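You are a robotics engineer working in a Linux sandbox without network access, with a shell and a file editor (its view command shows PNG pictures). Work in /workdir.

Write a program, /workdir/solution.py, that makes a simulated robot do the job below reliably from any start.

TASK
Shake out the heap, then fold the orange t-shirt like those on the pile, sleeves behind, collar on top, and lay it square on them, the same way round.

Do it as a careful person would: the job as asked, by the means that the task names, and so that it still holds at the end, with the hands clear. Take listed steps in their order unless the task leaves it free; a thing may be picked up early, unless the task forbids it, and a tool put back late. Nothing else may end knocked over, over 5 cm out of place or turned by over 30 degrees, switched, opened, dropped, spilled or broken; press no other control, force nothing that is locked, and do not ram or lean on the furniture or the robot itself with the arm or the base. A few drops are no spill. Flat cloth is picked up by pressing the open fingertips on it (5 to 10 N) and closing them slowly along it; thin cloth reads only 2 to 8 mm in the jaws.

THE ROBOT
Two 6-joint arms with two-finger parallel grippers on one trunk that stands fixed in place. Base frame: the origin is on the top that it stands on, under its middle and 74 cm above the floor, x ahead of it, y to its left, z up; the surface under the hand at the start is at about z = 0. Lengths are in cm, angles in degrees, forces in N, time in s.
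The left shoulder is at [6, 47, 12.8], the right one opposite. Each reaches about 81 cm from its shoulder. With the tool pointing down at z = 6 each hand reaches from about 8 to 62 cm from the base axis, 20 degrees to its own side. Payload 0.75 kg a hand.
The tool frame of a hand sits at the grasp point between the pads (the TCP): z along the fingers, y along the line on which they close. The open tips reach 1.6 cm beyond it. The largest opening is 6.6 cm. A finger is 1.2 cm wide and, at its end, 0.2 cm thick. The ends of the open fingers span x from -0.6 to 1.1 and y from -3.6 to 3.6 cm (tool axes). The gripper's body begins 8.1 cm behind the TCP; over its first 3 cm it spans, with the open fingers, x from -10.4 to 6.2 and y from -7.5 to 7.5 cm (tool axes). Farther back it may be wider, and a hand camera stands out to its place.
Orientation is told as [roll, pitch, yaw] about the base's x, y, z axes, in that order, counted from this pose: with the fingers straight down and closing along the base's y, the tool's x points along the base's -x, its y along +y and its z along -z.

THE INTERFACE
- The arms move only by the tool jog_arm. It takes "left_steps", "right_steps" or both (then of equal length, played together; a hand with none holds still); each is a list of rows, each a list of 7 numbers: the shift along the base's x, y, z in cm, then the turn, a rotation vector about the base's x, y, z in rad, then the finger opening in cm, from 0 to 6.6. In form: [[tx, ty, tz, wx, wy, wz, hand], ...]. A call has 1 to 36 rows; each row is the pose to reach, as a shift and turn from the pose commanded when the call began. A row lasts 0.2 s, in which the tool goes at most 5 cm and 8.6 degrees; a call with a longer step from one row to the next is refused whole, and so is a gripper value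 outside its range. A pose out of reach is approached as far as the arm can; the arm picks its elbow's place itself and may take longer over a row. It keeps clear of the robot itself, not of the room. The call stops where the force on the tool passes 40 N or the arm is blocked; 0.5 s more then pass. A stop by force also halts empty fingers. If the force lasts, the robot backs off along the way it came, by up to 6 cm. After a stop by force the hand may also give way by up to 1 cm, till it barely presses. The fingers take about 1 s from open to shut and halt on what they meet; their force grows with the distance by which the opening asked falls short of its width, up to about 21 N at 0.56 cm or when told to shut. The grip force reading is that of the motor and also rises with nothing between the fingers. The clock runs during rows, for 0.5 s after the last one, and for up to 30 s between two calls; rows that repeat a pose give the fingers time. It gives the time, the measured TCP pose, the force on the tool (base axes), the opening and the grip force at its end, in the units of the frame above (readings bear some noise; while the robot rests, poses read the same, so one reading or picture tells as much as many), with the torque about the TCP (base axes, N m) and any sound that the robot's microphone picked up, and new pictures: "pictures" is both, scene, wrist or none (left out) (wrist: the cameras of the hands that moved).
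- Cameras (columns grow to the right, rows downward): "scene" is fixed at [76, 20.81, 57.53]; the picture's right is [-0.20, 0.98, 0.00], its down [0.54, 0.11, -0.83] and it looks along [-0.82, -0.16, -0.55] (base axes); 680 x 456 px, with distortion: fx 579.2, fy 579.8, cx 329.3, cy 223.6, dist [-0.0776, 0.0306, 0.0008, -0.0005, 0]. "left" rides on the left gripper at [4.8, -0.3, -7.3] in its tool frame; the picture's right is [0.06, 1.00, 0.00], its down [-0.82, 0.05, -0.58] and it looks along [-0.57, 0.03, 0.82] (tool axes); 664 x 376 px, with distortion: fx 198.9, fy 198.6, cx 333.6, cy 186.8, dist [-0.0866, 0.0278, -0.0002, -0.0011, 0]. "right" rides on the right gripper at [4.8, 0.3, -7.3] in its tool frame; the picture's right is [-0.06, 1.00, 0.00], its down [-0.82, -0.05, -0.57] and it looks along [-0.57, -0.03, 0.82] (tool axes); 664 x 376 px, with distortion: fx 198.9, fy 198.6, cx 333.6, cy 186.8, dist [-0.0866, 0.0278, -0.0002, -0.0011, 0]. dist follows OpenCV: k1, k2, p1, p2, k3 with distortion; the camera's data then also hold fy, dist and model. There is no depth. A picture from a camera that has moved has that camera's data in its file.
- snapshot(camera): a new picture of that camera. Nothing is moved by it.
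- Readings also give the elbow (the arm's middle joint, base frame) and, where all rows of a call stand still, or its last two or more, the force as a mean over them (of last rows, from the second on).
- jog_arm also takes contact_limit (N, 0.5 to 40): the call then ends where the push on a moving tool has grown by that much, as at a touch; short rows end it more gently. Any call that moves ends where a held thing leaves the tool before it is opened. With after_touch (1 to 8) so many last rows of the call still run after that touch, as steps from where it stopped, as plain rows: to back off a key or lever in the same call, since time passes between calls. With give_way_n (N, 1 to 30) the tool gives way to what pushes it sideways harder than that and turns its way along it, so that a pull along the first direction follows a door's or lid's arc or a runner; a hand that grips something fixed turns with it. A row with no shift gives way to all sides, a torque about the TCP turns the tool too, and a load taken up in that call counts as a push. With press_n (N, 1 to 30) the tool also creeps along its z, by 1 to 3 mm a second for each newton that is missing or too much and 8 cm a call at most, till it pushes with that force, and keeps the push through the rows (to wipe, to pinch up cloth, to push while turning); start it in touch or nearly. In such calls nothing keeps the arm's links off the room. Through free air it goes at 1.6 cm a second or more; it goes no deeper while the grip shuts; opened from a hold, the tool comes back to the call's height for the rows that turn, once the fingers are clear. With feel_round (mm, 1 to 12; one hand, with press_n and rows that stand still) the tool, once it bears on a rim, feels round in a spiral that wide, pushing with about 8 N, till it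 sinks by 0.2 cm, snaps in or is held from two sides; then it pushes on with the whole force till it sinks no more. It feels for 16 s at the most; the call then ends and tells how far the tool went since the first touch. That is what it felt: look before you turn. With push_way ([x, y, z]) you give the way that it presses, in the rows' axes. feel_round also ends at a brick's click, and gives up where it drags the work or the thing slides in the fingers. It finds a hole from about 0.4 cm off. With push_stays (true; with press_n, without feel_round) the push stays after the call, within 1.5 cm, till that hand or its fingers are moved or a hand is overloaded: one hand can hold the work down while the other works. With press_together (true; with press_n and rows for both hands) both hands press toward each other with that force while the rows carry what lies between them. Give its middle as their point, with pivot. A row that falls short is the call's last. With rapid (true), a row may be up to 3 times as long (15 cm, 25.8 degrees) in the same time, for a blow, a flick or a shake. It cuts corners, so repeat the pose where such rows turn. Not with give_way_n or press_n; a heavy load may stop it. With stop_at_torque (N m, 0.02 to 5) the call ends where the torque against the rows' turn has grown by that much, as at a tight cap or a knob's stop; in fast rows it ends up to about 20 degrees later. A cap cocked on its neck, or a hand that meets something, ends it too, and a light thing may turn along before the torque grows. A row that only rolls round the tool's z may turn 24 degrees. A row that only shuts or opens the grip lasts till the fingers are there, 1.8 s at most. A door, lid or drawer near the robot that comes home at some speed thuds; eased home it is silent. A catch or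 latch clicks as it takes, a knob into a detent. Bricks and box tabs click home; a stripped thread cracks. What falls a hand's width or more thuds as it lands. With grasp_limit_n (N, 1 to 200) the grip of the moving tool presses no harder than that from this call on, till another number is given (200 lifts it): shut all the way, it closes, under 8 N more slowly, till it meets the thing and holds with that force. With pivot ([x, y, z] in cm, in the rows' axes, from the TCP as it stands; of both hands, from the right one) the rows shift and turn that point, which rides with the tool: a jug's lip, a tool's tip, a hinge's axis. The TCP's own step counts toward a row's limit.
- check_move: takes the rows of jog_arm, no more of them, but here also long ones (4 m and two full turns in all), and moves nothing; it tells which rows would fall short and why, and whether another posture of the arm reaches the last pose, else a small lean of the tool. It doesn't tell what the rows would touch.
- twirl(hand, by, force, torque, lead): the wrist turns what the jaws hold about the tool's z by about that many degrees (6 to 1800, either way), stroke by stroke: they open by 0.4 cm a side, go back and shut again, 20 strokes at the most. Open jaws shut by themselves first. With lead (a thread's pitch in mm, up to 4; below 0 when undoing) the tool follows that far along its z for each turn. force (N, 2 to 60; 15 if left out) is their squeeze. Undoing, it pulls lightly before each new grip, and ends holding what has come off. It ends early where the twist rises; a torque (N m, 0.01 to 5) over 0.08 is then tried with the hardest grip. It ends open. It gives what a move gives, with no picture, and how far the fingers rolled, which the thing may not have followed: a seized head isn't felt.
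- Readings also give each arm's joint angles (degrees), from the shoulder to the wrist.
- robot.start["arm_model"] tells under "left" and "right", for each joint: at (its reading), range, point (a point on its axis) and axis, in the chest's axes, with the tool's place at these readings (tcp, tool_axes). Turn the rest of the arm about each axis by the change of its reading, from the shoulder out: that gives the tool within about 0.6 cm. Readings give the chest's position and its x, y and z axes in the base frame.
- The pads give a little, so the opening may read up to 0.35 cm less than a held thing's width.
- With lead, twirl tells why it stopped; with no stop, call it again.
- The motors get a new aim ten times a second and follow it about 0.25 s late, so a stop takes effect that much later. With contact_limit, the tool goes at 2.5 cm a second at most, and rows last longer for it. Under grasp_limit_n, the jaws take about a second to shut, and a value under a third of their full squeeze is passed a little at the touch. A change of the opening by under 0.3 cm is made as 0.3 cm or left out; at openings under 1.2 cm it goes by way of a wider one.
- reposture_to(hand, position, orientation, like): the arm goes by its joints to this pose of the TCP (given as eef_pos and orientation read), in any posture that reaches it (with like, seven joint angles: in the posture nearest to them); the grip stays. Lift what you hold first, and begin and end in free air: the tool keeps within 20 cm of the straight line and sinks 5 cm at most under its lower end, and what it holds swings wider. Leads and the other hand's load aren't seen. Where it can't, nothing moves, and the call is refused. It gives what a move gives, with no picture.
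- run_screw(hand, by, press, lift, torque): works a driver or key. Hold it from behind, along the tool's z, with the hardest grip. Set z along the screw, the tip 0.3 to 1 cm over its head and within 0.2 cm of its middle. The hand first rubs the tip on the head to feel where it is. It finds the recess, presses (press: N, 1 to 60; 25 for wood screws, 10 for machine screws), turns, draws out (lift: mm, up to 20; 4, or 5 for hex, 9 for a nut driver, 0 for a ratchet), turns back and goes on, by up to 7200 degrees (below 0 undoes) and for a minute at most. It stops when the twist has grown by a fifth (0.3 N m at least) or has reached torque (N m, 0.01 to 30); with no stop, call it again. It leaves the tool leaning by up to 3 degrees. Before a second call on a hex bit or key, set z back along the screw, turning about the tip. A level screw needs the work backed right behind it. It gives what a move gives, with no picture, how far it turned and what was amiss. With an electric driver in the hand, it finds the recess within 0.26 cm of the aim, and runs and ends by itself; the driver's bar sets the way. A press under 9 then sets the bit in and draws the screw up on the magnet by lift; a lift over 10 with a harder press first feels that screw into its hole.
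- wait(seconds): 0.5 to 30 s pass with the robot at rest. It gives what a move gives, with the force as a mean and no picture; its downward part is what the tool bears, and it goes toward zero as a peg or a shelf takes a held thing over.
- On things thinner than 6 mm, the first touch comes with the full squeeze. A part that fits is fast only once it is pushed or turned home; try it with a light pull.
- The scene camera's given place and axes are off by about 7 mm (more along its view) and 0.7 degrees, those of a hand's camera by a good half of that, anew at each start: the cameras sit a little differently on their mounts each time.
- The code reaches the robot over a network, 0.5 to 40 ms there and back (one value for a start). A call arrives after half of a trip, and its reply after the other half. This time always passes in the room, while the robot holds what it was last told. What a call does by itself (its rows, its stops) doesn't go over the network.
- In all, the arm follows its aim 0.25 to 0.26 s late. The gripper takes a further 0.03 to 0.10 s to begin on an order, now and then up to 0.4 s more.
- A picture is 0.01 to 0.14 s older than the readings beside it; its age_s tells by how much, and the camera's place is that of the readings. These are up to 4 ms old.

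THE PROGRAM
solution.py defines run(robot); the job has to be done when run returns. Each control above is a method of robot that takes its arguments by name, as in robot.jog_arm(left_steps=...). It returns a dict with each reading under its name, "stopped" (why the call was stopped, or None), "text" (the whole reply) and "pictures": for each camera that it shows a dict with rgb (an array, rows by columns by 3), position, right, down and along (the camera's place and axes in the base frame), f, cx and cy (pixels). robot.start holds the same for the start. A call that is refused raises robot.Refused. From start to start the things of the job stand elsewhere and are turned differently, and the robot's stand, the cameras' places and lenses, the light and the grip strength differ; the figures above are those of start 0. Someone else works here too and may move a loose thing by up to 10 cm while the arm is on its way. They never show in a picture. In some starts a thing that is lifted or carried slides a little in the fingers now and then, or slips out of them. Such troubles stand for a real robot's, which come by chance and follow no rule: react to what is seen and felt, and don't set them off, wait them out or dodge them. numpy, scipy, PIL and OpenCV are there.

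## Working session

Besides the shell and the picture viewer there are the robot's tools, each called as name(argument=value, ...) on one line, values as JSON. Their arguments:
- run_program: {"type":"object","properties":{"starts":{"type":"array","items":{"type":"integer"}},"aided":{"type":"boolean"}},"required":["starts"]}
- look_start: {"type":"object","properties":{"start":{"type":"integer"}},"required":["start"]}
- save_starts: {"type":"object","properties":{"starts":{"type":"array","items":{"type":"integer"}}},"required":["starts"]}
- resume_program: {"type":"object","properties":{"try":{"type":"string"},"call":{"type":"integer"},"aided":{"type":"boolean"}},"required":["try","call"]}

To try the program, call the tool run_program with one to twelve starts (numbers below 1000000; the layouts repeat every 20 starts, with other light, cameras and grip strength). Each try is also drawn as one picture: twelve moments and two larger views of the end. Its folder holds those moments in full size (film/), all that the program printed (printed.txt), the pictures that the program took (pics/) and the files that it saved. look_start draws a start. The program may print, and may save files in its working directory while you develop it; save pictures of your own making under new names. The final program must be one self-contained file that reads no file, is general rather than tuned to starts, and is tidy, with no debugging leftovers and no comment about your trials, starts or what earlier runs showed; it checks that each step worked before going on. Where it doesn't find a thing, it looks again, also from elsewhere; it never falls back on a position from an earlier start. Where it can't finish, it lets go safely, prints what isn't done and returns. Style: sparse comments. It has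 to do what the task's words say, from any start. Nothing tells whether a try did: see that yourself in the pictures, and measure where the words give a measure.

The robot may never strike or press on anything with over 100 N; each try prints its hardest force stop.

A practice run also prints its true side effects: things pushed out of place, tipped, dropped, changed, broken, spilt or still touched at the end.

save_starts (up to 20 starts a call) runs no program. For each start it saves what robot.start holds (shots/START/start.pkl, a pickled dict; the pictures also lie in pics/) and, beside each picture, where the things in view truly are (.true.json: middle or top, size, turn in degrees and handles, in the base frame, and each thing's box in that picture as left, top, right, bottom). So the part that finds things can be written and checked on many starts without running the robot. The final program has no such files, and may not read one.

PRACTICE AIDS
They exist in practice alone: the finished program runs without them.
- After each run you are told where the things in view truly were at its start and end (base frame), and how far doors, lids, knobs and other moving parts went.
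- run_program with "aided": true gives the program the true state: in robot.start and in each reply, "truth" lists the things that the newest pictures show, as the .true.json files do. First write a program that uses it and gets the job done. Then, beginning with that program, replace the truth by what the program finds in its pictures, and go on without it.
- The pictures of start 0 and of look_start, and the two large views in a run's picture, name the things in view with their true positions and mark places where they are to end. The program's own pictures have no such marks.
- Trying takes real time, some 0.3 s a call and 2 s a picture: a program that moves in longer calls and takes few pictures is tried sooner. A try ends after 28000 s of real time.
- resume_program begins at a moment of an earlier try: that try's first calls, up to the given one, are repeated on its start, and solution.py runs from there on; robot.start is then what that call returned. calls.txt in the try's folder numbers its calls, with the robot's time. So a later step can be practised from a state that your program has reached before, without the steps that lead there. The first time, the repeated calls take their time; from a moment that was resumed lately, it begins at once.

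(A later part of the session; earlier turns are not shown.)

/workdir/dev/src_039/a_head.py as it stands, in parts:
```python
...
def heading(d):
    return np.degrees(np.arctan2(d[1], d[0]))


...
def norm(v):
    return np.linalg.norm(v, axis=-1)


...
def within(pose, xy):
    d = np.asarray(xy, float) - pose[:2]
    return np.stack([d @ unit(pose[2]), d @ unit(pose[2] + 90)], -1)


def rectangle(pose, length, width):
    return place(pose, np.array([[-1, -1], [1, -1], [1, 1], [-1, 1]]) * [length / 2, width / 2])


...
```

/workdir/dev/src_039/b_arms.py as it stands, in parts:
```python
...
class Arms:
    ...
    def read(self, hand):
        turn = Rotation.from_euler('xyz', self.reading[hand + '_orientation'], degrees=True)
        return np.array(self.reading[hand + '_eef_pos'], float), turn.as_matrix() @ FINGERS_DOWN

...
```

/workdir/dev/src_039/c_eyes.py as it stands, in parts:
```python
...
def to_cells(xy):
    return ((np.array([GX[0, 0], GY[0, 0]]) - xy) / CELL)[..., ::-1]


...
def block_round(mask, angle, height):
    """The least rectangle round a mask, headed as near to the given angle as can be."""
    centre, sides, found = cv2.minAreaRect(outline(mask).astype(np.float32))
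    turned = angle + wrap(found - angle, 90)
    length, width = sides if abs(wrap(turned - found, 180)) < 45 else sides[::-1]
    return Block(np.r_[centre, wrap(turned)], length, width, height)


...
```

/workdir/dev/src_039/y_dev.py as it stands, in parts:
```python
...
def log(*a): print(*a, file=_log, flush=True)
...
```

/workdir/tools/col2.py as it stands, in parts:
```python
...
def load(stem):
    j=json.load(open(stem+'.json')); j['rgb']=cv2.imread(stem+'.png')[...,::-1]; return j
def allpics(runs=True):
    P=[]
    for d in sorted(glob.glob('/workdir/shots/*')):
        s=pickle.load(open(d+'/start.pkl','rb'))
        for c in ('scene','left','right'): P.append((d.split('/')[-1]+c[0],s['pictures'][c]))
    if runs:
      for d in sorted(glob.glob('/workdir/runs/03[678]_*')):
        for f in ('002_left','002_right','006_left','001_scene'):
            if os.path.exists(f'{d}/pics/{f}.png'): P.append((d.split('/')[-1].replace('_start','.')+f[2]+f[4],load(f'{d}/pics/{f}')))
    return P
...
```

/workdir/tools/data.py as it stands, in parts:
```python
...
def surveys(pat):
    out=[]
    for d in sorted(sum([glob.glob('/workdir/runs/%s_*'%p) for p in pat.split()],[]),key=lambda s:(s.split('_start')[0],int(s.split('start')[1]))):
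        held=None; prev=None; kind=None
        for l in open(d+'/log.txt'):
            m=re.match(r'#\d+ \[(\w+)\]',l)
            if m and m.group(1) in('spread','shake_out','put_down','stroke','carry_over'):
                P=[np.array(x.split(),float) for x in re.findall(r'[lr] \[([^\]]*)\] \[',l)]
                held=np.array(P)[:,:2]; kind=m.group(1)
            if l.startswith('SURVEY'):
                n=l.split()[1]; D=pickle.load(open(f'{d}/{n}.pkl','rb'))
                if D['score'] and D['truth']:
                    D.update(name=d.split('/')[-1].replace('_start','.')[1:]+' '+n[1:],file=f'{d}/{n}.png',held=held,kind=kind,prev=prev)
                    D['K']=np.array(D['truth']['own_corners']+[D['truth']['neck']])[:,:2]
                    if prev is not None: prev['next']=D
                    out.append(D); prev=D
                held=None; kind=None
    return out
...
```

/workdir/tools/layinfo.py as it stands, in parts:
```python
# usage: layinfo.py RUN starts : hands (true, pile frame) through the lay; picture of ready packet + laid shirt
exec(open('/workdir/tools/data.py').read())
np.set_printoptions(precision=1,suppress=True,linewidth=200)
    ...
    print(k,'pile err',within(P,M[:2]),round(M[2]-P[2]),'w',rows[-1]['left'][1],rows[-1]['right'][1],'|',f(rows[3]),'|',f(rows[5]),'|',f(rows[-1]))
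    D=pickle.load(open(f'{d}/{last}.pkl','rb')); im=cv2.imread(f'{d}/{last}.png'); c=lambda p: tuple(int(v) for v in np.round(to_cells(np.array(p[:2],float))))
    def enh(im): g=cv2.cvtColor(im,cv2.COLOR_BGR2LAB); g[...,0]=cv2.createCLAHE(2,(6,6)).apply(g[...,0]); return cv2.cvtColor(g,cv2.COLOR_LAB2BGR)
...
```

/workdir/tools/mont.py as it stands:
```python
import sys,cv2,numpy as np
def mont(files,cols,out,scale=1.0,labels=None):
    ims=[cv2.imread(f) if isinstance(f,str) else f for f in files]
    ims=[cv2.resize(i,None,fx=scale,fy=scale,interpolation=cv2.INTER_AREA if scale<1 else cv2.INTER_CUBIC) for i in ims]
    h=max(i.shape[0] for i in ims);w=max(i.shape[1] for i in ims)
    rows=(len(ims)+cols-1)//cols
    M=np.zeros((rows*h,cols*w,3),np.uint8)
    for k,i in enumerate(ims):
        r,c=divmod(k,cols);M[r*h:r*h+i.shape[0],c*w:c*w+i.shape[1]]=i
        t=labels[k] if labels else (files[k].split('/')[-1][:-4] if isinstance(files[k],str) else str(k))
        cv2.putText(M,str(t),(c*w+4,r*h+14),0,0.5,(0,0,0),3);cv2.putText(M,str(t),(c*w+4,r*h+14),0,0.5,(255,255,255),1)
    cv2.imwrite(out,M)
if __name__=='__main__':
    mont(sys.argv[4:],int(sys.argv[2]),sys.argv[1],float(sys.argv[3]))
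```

View /workdir/v/a.png

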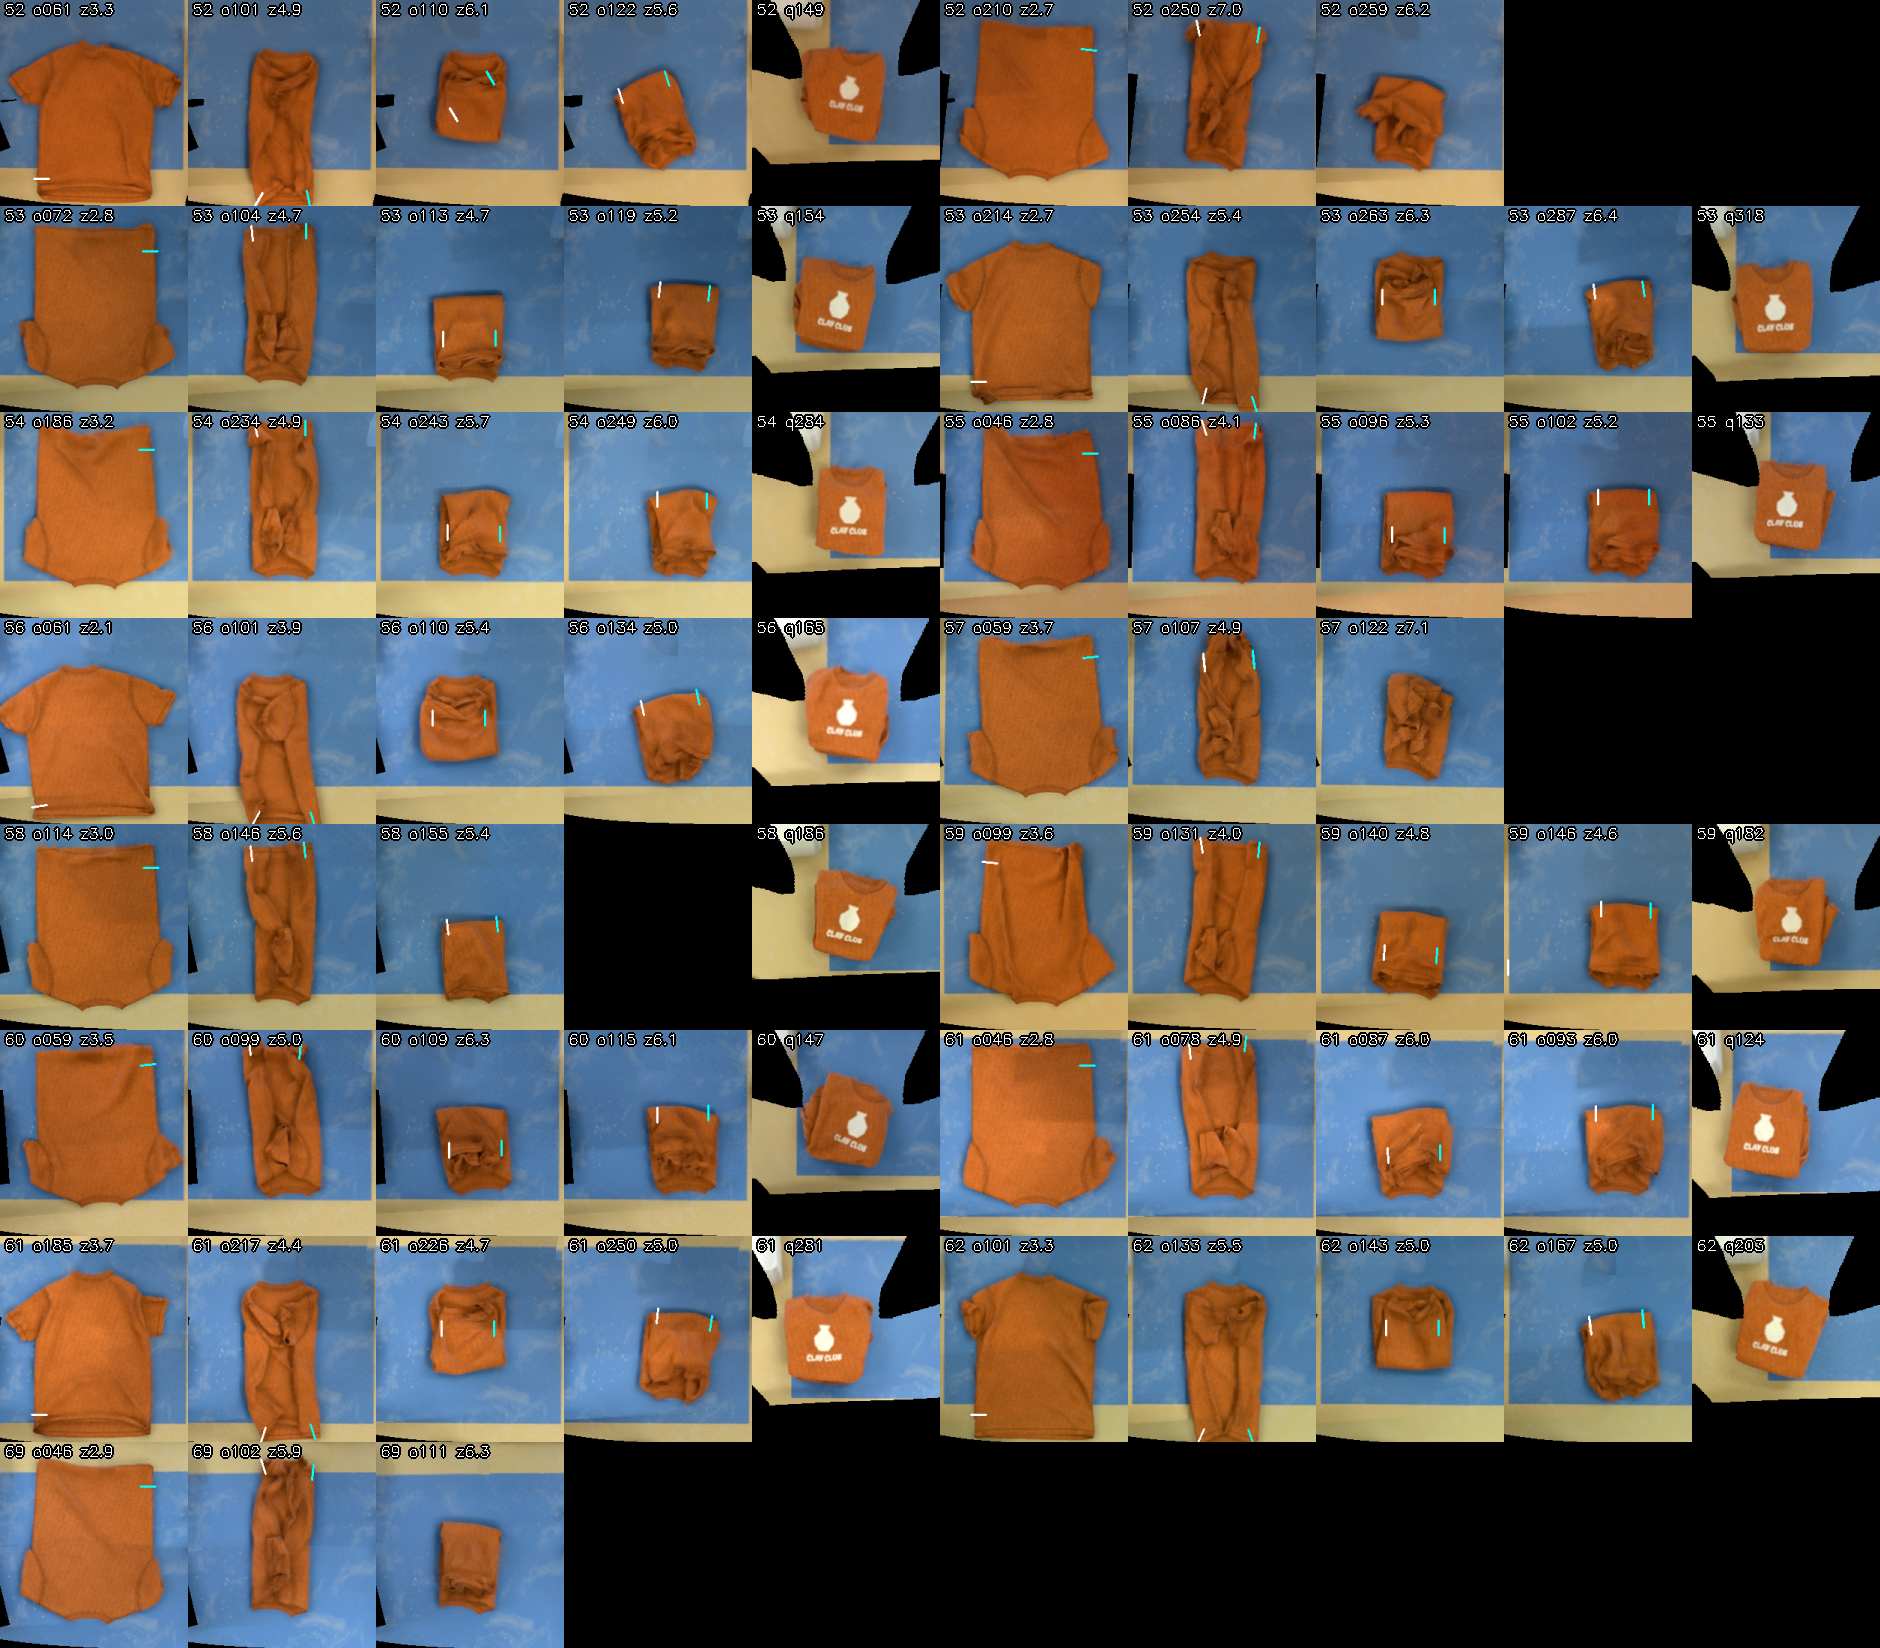

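```bash
cd /workdir; cat > tools/hang.py <<'E'
exec(open('/workdir/tools/data.py').read())
np.set_printoptions(precision=1,suppress=True,linewidth=220)
for d in sorted(glob.glob('runs/%s_*'%sys.argv[1])):
    out=[]
    for l in open(d+'/log.txt'):
        if l.startswith('VARIANT'): v=l.split()[1]
        if l.startswith('PILE') and 'true (' in l:
            c,y=eval(l.split('true ')[1]); P=np.r_[c[:2],y]; M=np.array(re.findall(r'\[([^\]]*)\]',l)[0].split(),float)
        if l.startswith('HANG') or l.startswith('PRE lay'):
            m=re.search(r'(\[\[.*\]\]) (.*)',l); H=np.array(eval(m.group(1))); n=eval(m.group(2))
            hd=heading(H[0]-H[1])-90; q=within(np.r_[H.mean(0)[:2],hd],n[:2])
            out.append('%5.1f,%5.1f,%5.1f dz%4.1f'%(q[0],q[1],n[2]-H.mean(0)[2],H[0,2]-H[1,2])+(' rot%3.0f mid %s'%(hd-P[2],within(P,H.mean(0)[:2])) if l[0]=='P' else ''))
        if l.startswith('LAID') and "{'name" in l:
            T=eval(l[l.index("{'name"):]); print(d[-2:],v,' | '.join(out),'=>',within(P,T['neck'][:2]),'err',within(P,M[:2]),round(M[2]-P[2])); out=[]
E
python3 tools/hang.py 042; grep -h -m1 -A12 'HANG' runs/042_start60/log.txt | cut -c1-220
```

```text
52 0   0.7, -1.6,-26.2 dz 1.0 |   5.5, -5.4,-24.0 dz-0.6 |   5.4, -3.4,-23.6 dz 0.2 |  13.2, -3.4,-16.0 dz 1.4 |  22.3, -4.2, -5.0 dz-0.2 rot  1 mid [-9.2 -0.1] => [12.8 -4. ] err [-0.2  0.3] 0
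53 0   1.5, -0.6,-24.0 dz 0.1 |   2.4, -0.9,-23.4 dz 0.6 |   3.4, -1.8,-21.9 dz 0.3 |  11.3, -1.8,-16.3 dz 1.6 |  20.6, -1.3, -3.9 dz-0.6 rot -0 mid [-8.6 -0.6] => [11.9 -2.4] err [-0.7 -0.2] 0
53 0   0.9,  1.5,-25.2 dz-0.4 |   2.6,  2.6,-24.3 dz 1.1 |   3.8,  1.5,-22.8 dz 0.1 |  11.8,  1.4,-16.8 dz 0.9 |  21.8,  1.0, -4.6 dz-0.6 rot  3 mid [-8.6 -0.9] => [12.8  0.5] err [-0.6 -0.2] 1
54 0   1.6,  3.6,-22.9 dz 1.2 |   3.3,  1.2,-23.2 dz-0.3 |   3.3,  1.2,-22.3 dz-0.0 |  10.6,  1.8,-16.6 dz 1.9 |  19.8,  1.8, -3.0 dz-0.5 rot  1 mid [-8.7 -0.2] => [10.9  1.4] err [-0.6  0.1] 0
55 0   0.8,  2.6,-23.7 dz 1.2 |   1.9, -0.3,-23.0 dz-0.2 |   1.7,  0.9,-22.5 dz 0.3 |   8.6,  0.8,-16.6 dz 1.6 |  20.5,  1.5, -3.5 dz-0.5 rot  1 mid [-8.9 -0.3] => [11.7  1.4] err [-0.7  0.2] 1
56 1   1.4, -0.4,-25.0 dz 0.6 |   0.7, -1.5,-24.7 dz 0.7 |   3.1, -2.8,-22.3 dz-0.2 |  10.9, -2.8,-16.2 dz 2.2 |  22.7, -1.7, -4.5 dz-0.5 rot  2 mid [-9.2  0.1] => [13.3 -0.8] err [-0.5  0.7] 1
58 1   1.4,  0.7,-22.6 dz 0.3 |   1.3,  1.1,-22.5 dz 1.0 |   2.9, -1.2,-21.0 dz-0.4 |  10.5, -1.1,-16.1 dz 2.3 |  20.0, -2.1, -2.8 dz-0.1 rot  3 mid [-8.8 -0.2] => [11.4 -1.4] err [-0.9  0.3] 1
59 1   0.5, -0.7,-23.7 dz-0.4 |   2.4,  0.7,-23.2 dz 1.1 |   1.1, -1.4,-21.9 dz 0.0 |   8.4, -1.0,-16.6 dz 1.8 |  20.9,  2.6, -3.7 dz-0.2 rot  1 mid [-9.  -0.5] => [11.9  2.3] err [-0.6  0.1] 1
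60 1   0.3, -3.1,-24.6 dz 0.2 |   3.0, -3.1,-24.1 dz 0.7 |   4.8, -4.7,-22.2 dz 0.1 |  13.0, -4.7,-16.2 dz 1.9 |  21.0, -5.7, -4.0 dz-0.7 rot  2 mid [-9.2 -0.8] => [11.8 -6. ] err [-0.7 -0.2] 1
61 1   0.2,  1.6,-24.3 dz 0.0 |   0.8,  2.7,-23.8 dz 1.1 |   2.5,  1.7,-22.9 dz 0.0 |  10.0,  1.9,-16.3 dz 2.0 |  21.4,  1.2, -3.5 dz-0.5 rot  1 mid [-9.3  0.7] => [12.   2.1] err [-0.6  0.9] 0
61 1   1.1,  2.4,-25.7 dz 0.0 |   1.2,  3.3,-25.2 dz 1.0 |   3.2,  2.3,-22.4 dz-0.3 |  11.8,  2.2,-16.8 dz 0.9 |  22.0,  2.0, -4.9 dz-0.9 rot  0 mid [-9.3  0.3] => [12.7  1.9] err [-0.5  0.8] 0
62 1   1.2,  1.5,-25.3 dz 0.1 |   1.5,  2.2,-25.1 dz 0.4 |   2.2,  0.4,-22.5 dz-0.1 |  10.1,  0.3,-16.8 dz 2.2 |  21.2,  2.1, -4.4 dz 0.2 rot  2 mid [-8.9  0. ] => [12.1  1.3] err [-0.6  0.4] 0
HANG (-10, np.float64(30.89419449779813), 35) [[30.78, -2.07, 31.49], [31.92, -14.59, 31.25]] [31.9, -11.4, 6.8]
#133 [lay_on_pile] t=348.3 r=2244 n=12 l [47.9 21.3 31. ] [ -1 -40 -93] F[-8  2 -4] w0.32 | r [45.5  6.4 30.3] [-12 -61  84] F[-5 -5 -3] w0.38
HANG (15, np.float64(30.39419449779813), 40) [[48.07, 20.82, 31.41], [45.77, 6.13, 30.71]] [49.4, 9.9, 7.0]
#135 [lay_on_pile] t=349.5 r=2254 n=3 l [48.1 20.5 28.3] [ -1 -39 -94] F[1 0 2] w0.32 | r [45.9  6.6 27.8] [-12 -55  83] F[-7 -8 -4] w0.38
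#136 [lay_on_pile] t=350.6 r=2263 n=3 l [47.7 20.7 25. ] [ -2 -38 -94] F[ 8 -3  2] w0.32 | r [45.5  6.6 26.1] [ -7 -53  81] F[-8 -8 -4] w0.38
#137 [lay_on_pile] t=351.5 r=2270 n=2 l [46.  20.9 22.2] [ -1 -38 -94] F[ 7 -2  1] w0.32 | r [43.9  6.8 22. ] [ -2 -46  80] F[-8 -7 -3] w0.38
HANG (13, np.float64(22.39419449779813), 40) [[46.16, 20.53, 22.51], [44.11, 6.5, 22.43]] [49.2, 8.2, 0.3]
#139 [lay_on_pile] t=352.9 r=2282 n=4 l [38.  21.9 17.4] [ -1 -34 -95] F[ 6 -2 -1] w0.32 | r [36.1  8.  15.3] [ -1 -34  80] F[ 6 11 -1] w0.38
HANG (5.25532512664795, np.float64(17.104844751094028), 35) [[38.16, 21.53, 17.62], [36.46, 7.88, 15.68]] [49.6, 8.4, 0.4]
#141 [lay_on_pile] t=354.5 r=2300 n=5 l [29.2 23.2 10.8] [  0 -29 -96] F[ 5 -2 -1] w0.32 | r [27.3  8.7 10.4] [ -1 -30  80] F[ 4  9 -1] w0.38
#142 [lay_on_pile] t=355.8 r=2314 n=3 l [25.3 23.6  8. ] [ -1 -29 -95] F[ 4 -3 -1] w0.34 | r [23.4  9.4  7.9] [ -1 -30  80] F[ 3  7 -1] w0.39
#143 [lay_on_pile] t=356.5 r=2323 n=1 l [24.4 23.6  7. ] [  0 -29 -95] F[ 4 -2  0] w0.34 | r [22.5  9.6  7.4] [ -2 -30  80] F[2 5 1] w0.38
PRE lay_on_pile [[24.65, 23.4, 7.04], [22.85, 9.55, 7.73]] [43.8, 8.1, 3.4]
```

```bash
cd /workdir; cat > tools/prelift.py <<'E'
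exec(open('/workdir/tools/data.py').read())
np.set_printoptions(precision=1,suppress=True,linewidth=220)
R=[];ims=[];names=[]
for d in sorted(glob.glob('runs/03[678]_*')+glob.glob('runs/04[2-9]_*')):
    hang=None
    for l in open(d+'/log.txt'):
        if l.startswith('SURVEY'): last=l.split()[1]; hang=None; fresh='fill' in l
        if l.startswith('PILE') and 'true (' in l:
            c,y=eval(l.split('true ')[1]); P=np.r_[c[:2],y]
        if l.startswith('HANG') and hang is None:
            m=re.search(r'(\[\[.*\]\]) (.*)',l); H=np.array(eval(m.group(1))); n=eval(m.group(2))
            hd=heading(H[0]-H[1])-90; q=within(np.r_[H.mean(0)[:2],hd],n[:2]); hang=q[1]-(H[0,2]-H[1,2])*(H.mean(0)[2]-n[2])/norm(H[0]-H[1])
        if l.startswith('LAID') and "{'name" in l and fresh:
            fresh=False
            T=eval(l[l.index("{'name"):]); D=pickle.load(open(f'{d}/{last}.pkl','rb'))
            mk={m[0]:m[1] for m in D['marks'][-2:]}
            if len(mk)<2: continue
            pose=np.r_[(mk['left']+mk['right'])/2,heading(mk['left']-mk['right'])-90]; q=within(pose,D['truth']['neck'][:2])
            b=block_round(D['mask'],180,0); nb=within(b.pose,D['truth']['neck'][:2])
            fin=within(P,T['neck'][:2]); print(d[5:].replace('_start','/'),last,'pre',q,'neck in block',nb*[1,-1],'hang',hang and round(hang,1),'final',fin,len(D['marks'])); R.append([q[1],fin[1],-nb[1]])
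            im=cv2.imread(f'{d}/{last}.png'); c=lambda p: tuple(int(v) for v in np.round(to_cells(np.array(p[:2],float))))
            x,y=c(b.pose); im=cv2.resize(im[y-80:y+80,x-70:x+70],None,fx=2,fy=2,interpolation=cv2.INTER_CUBIC); cc=lambda p:(2*(c(p)[0]-x+70),2*(c(p)[1]-y+80))
            for m in D['marks'][-2:]: cv2.line(im,cc(m[1]-2*m[2]),cc(m[1]+2*m[2]),(255,255,255),1)
            cv2.circle(im,cc(D['truth']['neck']),3,(0,255,0),-1); cv2.polylines(im,[np.array([cc(p) for p in rectangle(*b[:3])])],True,(255,255,0),1)
            ims.append(im); names.append('%s pre%.1f fin%.1f'%(d[6:].replace('_start','/'),q[1],fin[1]))
R=np.array(R); print(R.std(0),np.corrcoef(R.T).round(2),(R[:,1]-R[:,0]).std())
mont(ims[-24:],6,'v/a.png',1,names[-24:])
E
python3 tools/prelift.py
```

```text
036/0 o105 pre [-18.1   0.2] neck in block [9.3 1.4] hang None final [10.3  2.7] 2
036/1 o082 pre [-18.4   1.5] neck in block [9.8 1.4] hang None final [9.2 2.1] 2
036/2 o098 pre [-18.9  -0.2] neck in block [10.3  0.3] hang None final [10.2 -0.4] 2
036/3 o185 pre [-19.8   1. ] neck in block [10.1  1. ] hang None final [12.1 -0. ] 2
036/4 o190 pre [-19.6   0.7] neck in block [10.7 -0. ] hang None final [12.1  4.2] 2
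036/7 o144 pre [-19.   -0.2] neck in block [9.8 0.3] hang None final [8.9 2.8] 2
036/8 o230 pre [-18.7  -0.9] neck in block [ 9.5 -1.9] hang None final [11.8  1.9] 2
036/9 o090 pre [-13.2  -3.9] neck in block [ 9.8 -2.1] hang None final [11.5  2.6] 3
037/10 o095 pre [ 17.3 -10.4] neck in block [ 9.9 -0.8] hang None final [8.8 0.2] 11
037/11 o094 pre [-19.6  -0.6] neck in block [10.8  0.2] hang None final [8.8 0.1] 2
037/14 o143 pre [-18.9   2. ] neck in block [10.3  0.8] hang None final [9.3 3. ] 2
037/15 o083 pre [  1.4 -19. ] neck in block [10.6 -0. ] hang None final [11.6  1. ] 13
037/17 o082 pre [  8.1 -19.6] neck in block [11.3 -0.8] hang None final [9.5 0.8] 11
037/18 o211 pre [-18.9  -0.4] neck in block [10.  -0.1] hang None final [9.4 0.8] 2
037/19 o117 pre [-18.5  -0.3] neck in block [ 9.7 -0. ] hang None final [10.   0.4] 2
037/23 o123 pre [-20.4   1.4] neck in block [11.  -1.1] hang None final [9.9 1.6] 2
037/33 o084 pre [19.3 -7.3] neck in block [9.8 3.6] hang None final [11.  1.] 13
037/36 o152 pre [-19.8   0.3] neck in block [10.9 -1.6] hang None final [ 9.7 -1. ] 2
037/5 o095 pre [  3.7 -18.2] neck in block [ 9.8 -0.9] hang None final [10.   2.1] 11
038/40 o121 pre [-19.8   1.3] neck in block [10.3  2.4] hang None final [9.9 3.7] 2
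038/41 o094 pre [-17.3 -10. ] neck in block [11.  0.] hang None final [9.6 4.2] 3
038/43 o126 pre [-22.1   0.3] neck in block [11.7 -0.8] hang None final [11.4 -0. ] 2
038/44 o107 pre [-18.9   2.8] neck in block [9.5 4. ] hang None final [8.1 2.5] 2
038/45 o161 pre [-20.3  -1.2] neck in block [10.4 -0.8] hang None final [11.2 -1.8] 2
038/46 o093 pre [-20.4   0.9] neck in block [11.1 -0.5] hang None final [12.1 -2. ] 2
038/47 o127 pre [-20.  -1.] neck in block [10.8 -0. ] hang None final [11.1 -0.6] 2
038/48 o089 pre [-20.1   0.8] neck in block [10.3  1.3] hang None final [10.3 -2.3] 2
038/50 o147 pre [-21.1   0.1] neck in block [11.   0.2] hang None final [11.7 -0.8] 2
038/51 o120 pre [-20.8   1.6] neck in block [11.2 -0.1] hang None final [11.9  0.4] 2
042/52 o122 pre [-20.6 -13.9] neck in block [10.8 -2.5] hang -3.4 final [12.8 -4. ] 3
042/53 o119 pre [-16.  -11.8] neck in block [10.4  0.1] hang -0.7 final [11.9 -2.4] 3
042/53 o287 pre [-19.7   1.3] neck in block [10.3  1.3] hang 2.3 final [12.8  0.5] 2
042/54 o249 pre [-19.5   0.3] neck in block [10.7  0.3] hang 1.7 final [10.9  1.4] 2
042/55 o102 pre [-19.5   2.6] neck in block [9.8 2.6] hang 0.5 final [11.7  1.4] 2
042/56 o134 pre [-19.6 -10.9] neck in block [11.4  0. ] hang -1.3 final [13.3 -0.8] 3
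042/58 o155 pre [-16.8  -6.2] neck in block [9.  2.2] hang 0.1 final [11.4 -1.4] 3
042/59 o146 pre [-15.7  -5.9] neck in block [10.4  0.5] hang 0.2 final [11.9  2.3] 3
042/60 o115 pre [-18.1 -13.6] neck in block [10.6  0.6] hang -3.6 final [11.8 -6. ] 3
042/61 o093 pre [-17.  -11.1] neck in block [10.7  1.8] hang 1.6 final [12.   2.1] 3
042/61 o250 pre [-21.  -1.] neck in block [11. -1.] hang 2.4 final [12.7  1.9] 2
042/62 o167 pre [-19.2  -0.3] neck in block [10.2 -0.3] hang 1.3 final [12.1  1.3] 4
[6.4 2.1 1.4] [[1.  0.2 0.2]
 [0.2 1.  0.2]
 [0.2 0.2 1. ]] 6.259306944884605
```

View /workdir/v/a.png

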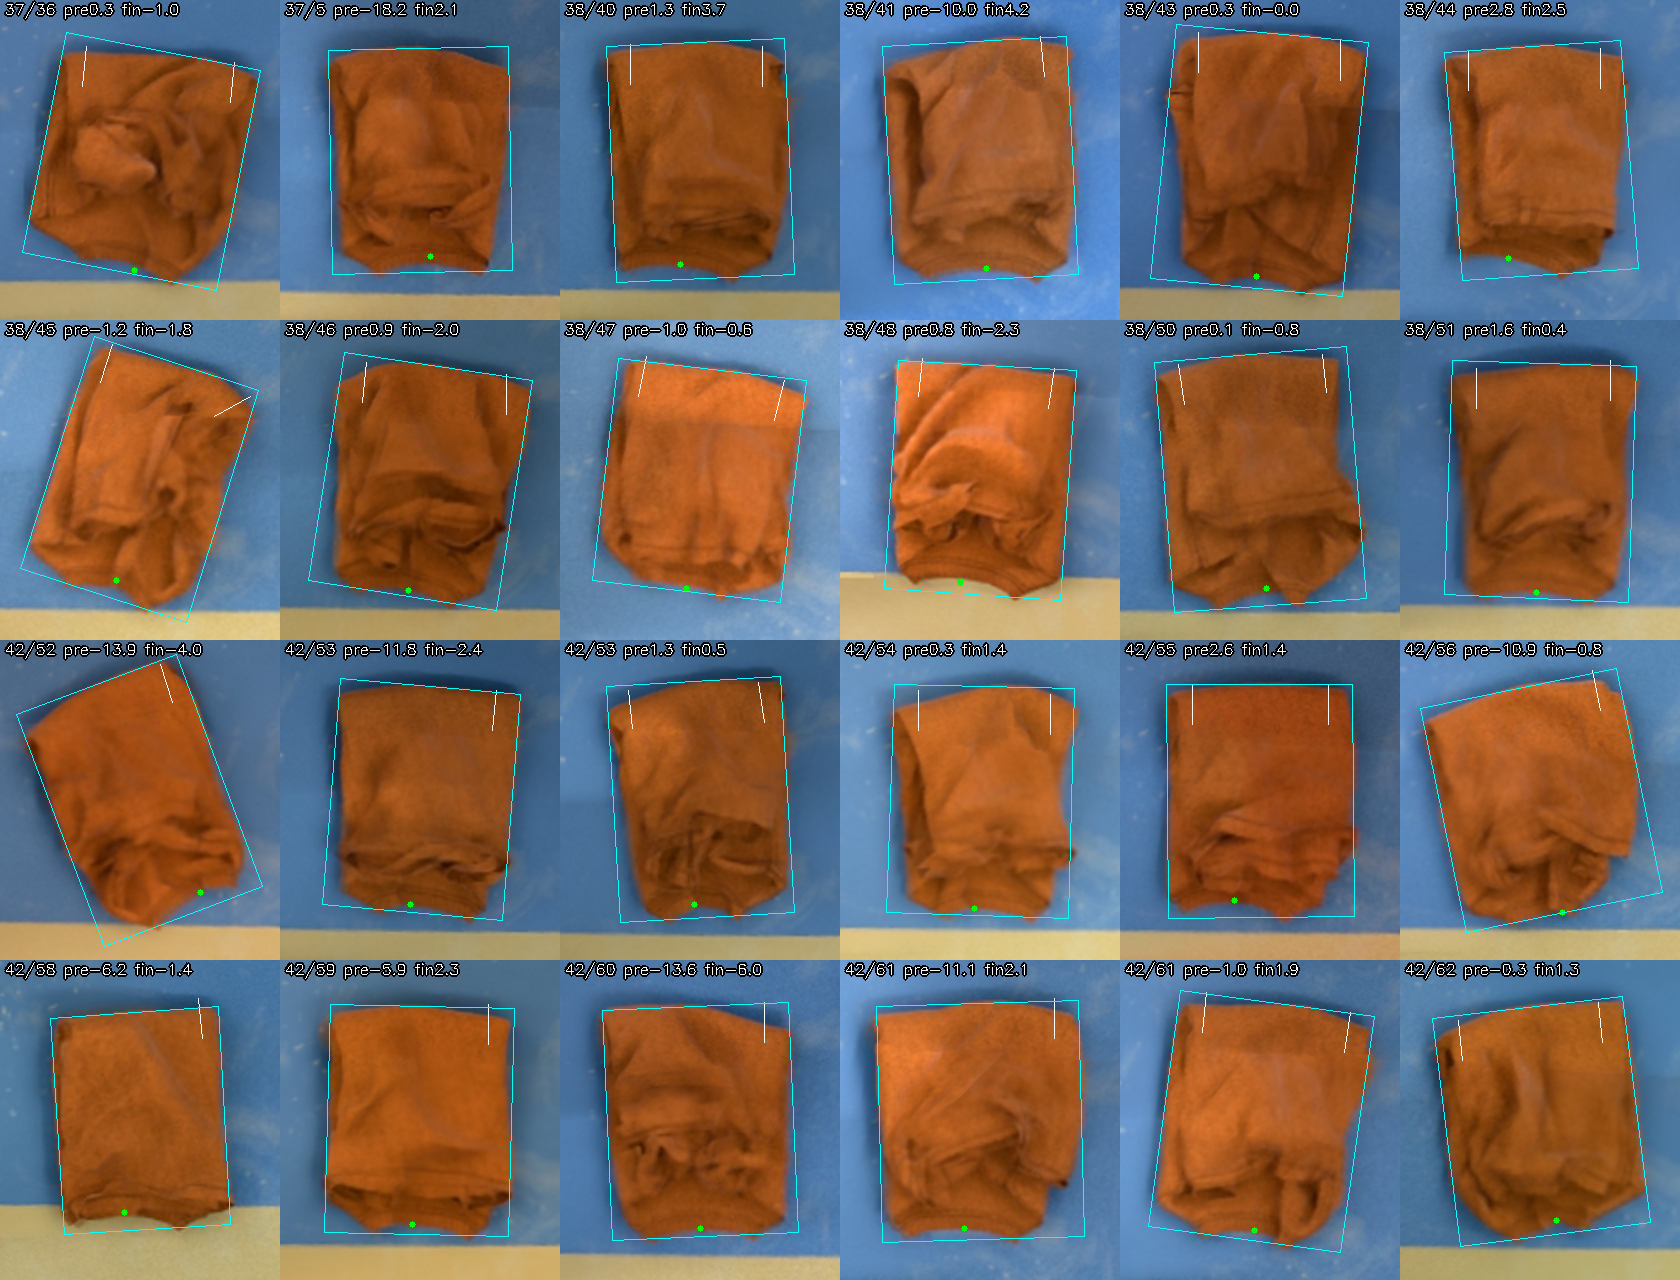

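```bash
cd /workdir; python3 - <<'E'
exec(open('/workdir/tools/data.py').read())
ims=[];n=[]
for d in sorted(glob.glob('runs/042_*')):
    f=sorted(glob.glob(d+'/s*_hang.png'))
    if f:
        ims+= [cv2.imread(f[0]),cv2.imread(f[1])]; n+=[d[-2:]]*2
mont(ims,4,'v/a.png',.7,n)
for k in range(20):
    s=pickle.load(open(f'shots/{k}/start.pkl','rb'))['pictures']['scene']; print(k,np.round(s['position']),np.round(s['along'],2),round(s['f']),s['rgb'].shape)
E
```

```text
0 [76. 21. 58.] [-0.82 -0.16 -0.55] 579 (456, 680, 3)
1 [-14.  34.  75.] [ 0.51 -0.44 -0.74] 579 (456, 680, 3)
2 [-13. -28.  70.] [ 0.59  0.42 -0.69] 579 (456, 680, 3)
3 [-1. 29. 74.] [ 0.39 -0.51 -0.77] 579 (456, 680, 3)
4 [-15. -43.  59.] [ 0.51  0.68 -0.52] 579 (456, 680, 3)
5 [72. 20. 61.] [-0.79 -0.15 -0.6 ] 579 (456, 680, 3)
6 [73. 15. 53.] [-0.82 -0.24 -0.52] 579 (456, 680, 3)
7 [80. -9. 72.] [-0.76 -0.14 -0.63] 553 (456, 680, 3)
8 [ -3. -34.  73.] [ 0.39  0.54 -0.74] 579 (456, 680, 3)
9 [ 67. -57.  71.] [-0.51  0.54 -0.67] 480 (456, 680, 3)
10 [ -7. -40.  69.] [ 0.45  0.59 -0.67] 579 (456, 680, 3)
11 [-17. -39.  62.] [ 0.61  0.55 -0.57] 579 (456, 680, 3)
12 [-0. 43. 63.] [ 0.34 -0.72 -0.6 ] 579 (456, 680, 3)
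13 [65. 27. 65.] [-0.67 -0.34 -0.66] 579 (456, 680, 3)
14 [73. -8. 60.] [-0.8   0.03 -0.6 ] 579 (456, 680, 3)
15 [ 3. 26. 78.] [ 0.33 -0.52 -0.79] 579 (456, 680, 3)
16 [ 63. -12.  69.] [-0.66  0.17 -0.73] 579 (456, 680, 3)
17 [74. -2. 55.] [-0.84 -0.06 -0.54] 579 (456, 680, 3)
18 [-20.  37.  58.] [ 0.64 -0.58 -0.49] 579 (456, 680, 3)
19 [75. -5. 52.] [-0.86  0.07 -0.51] 579 (456, 680, 3)
```

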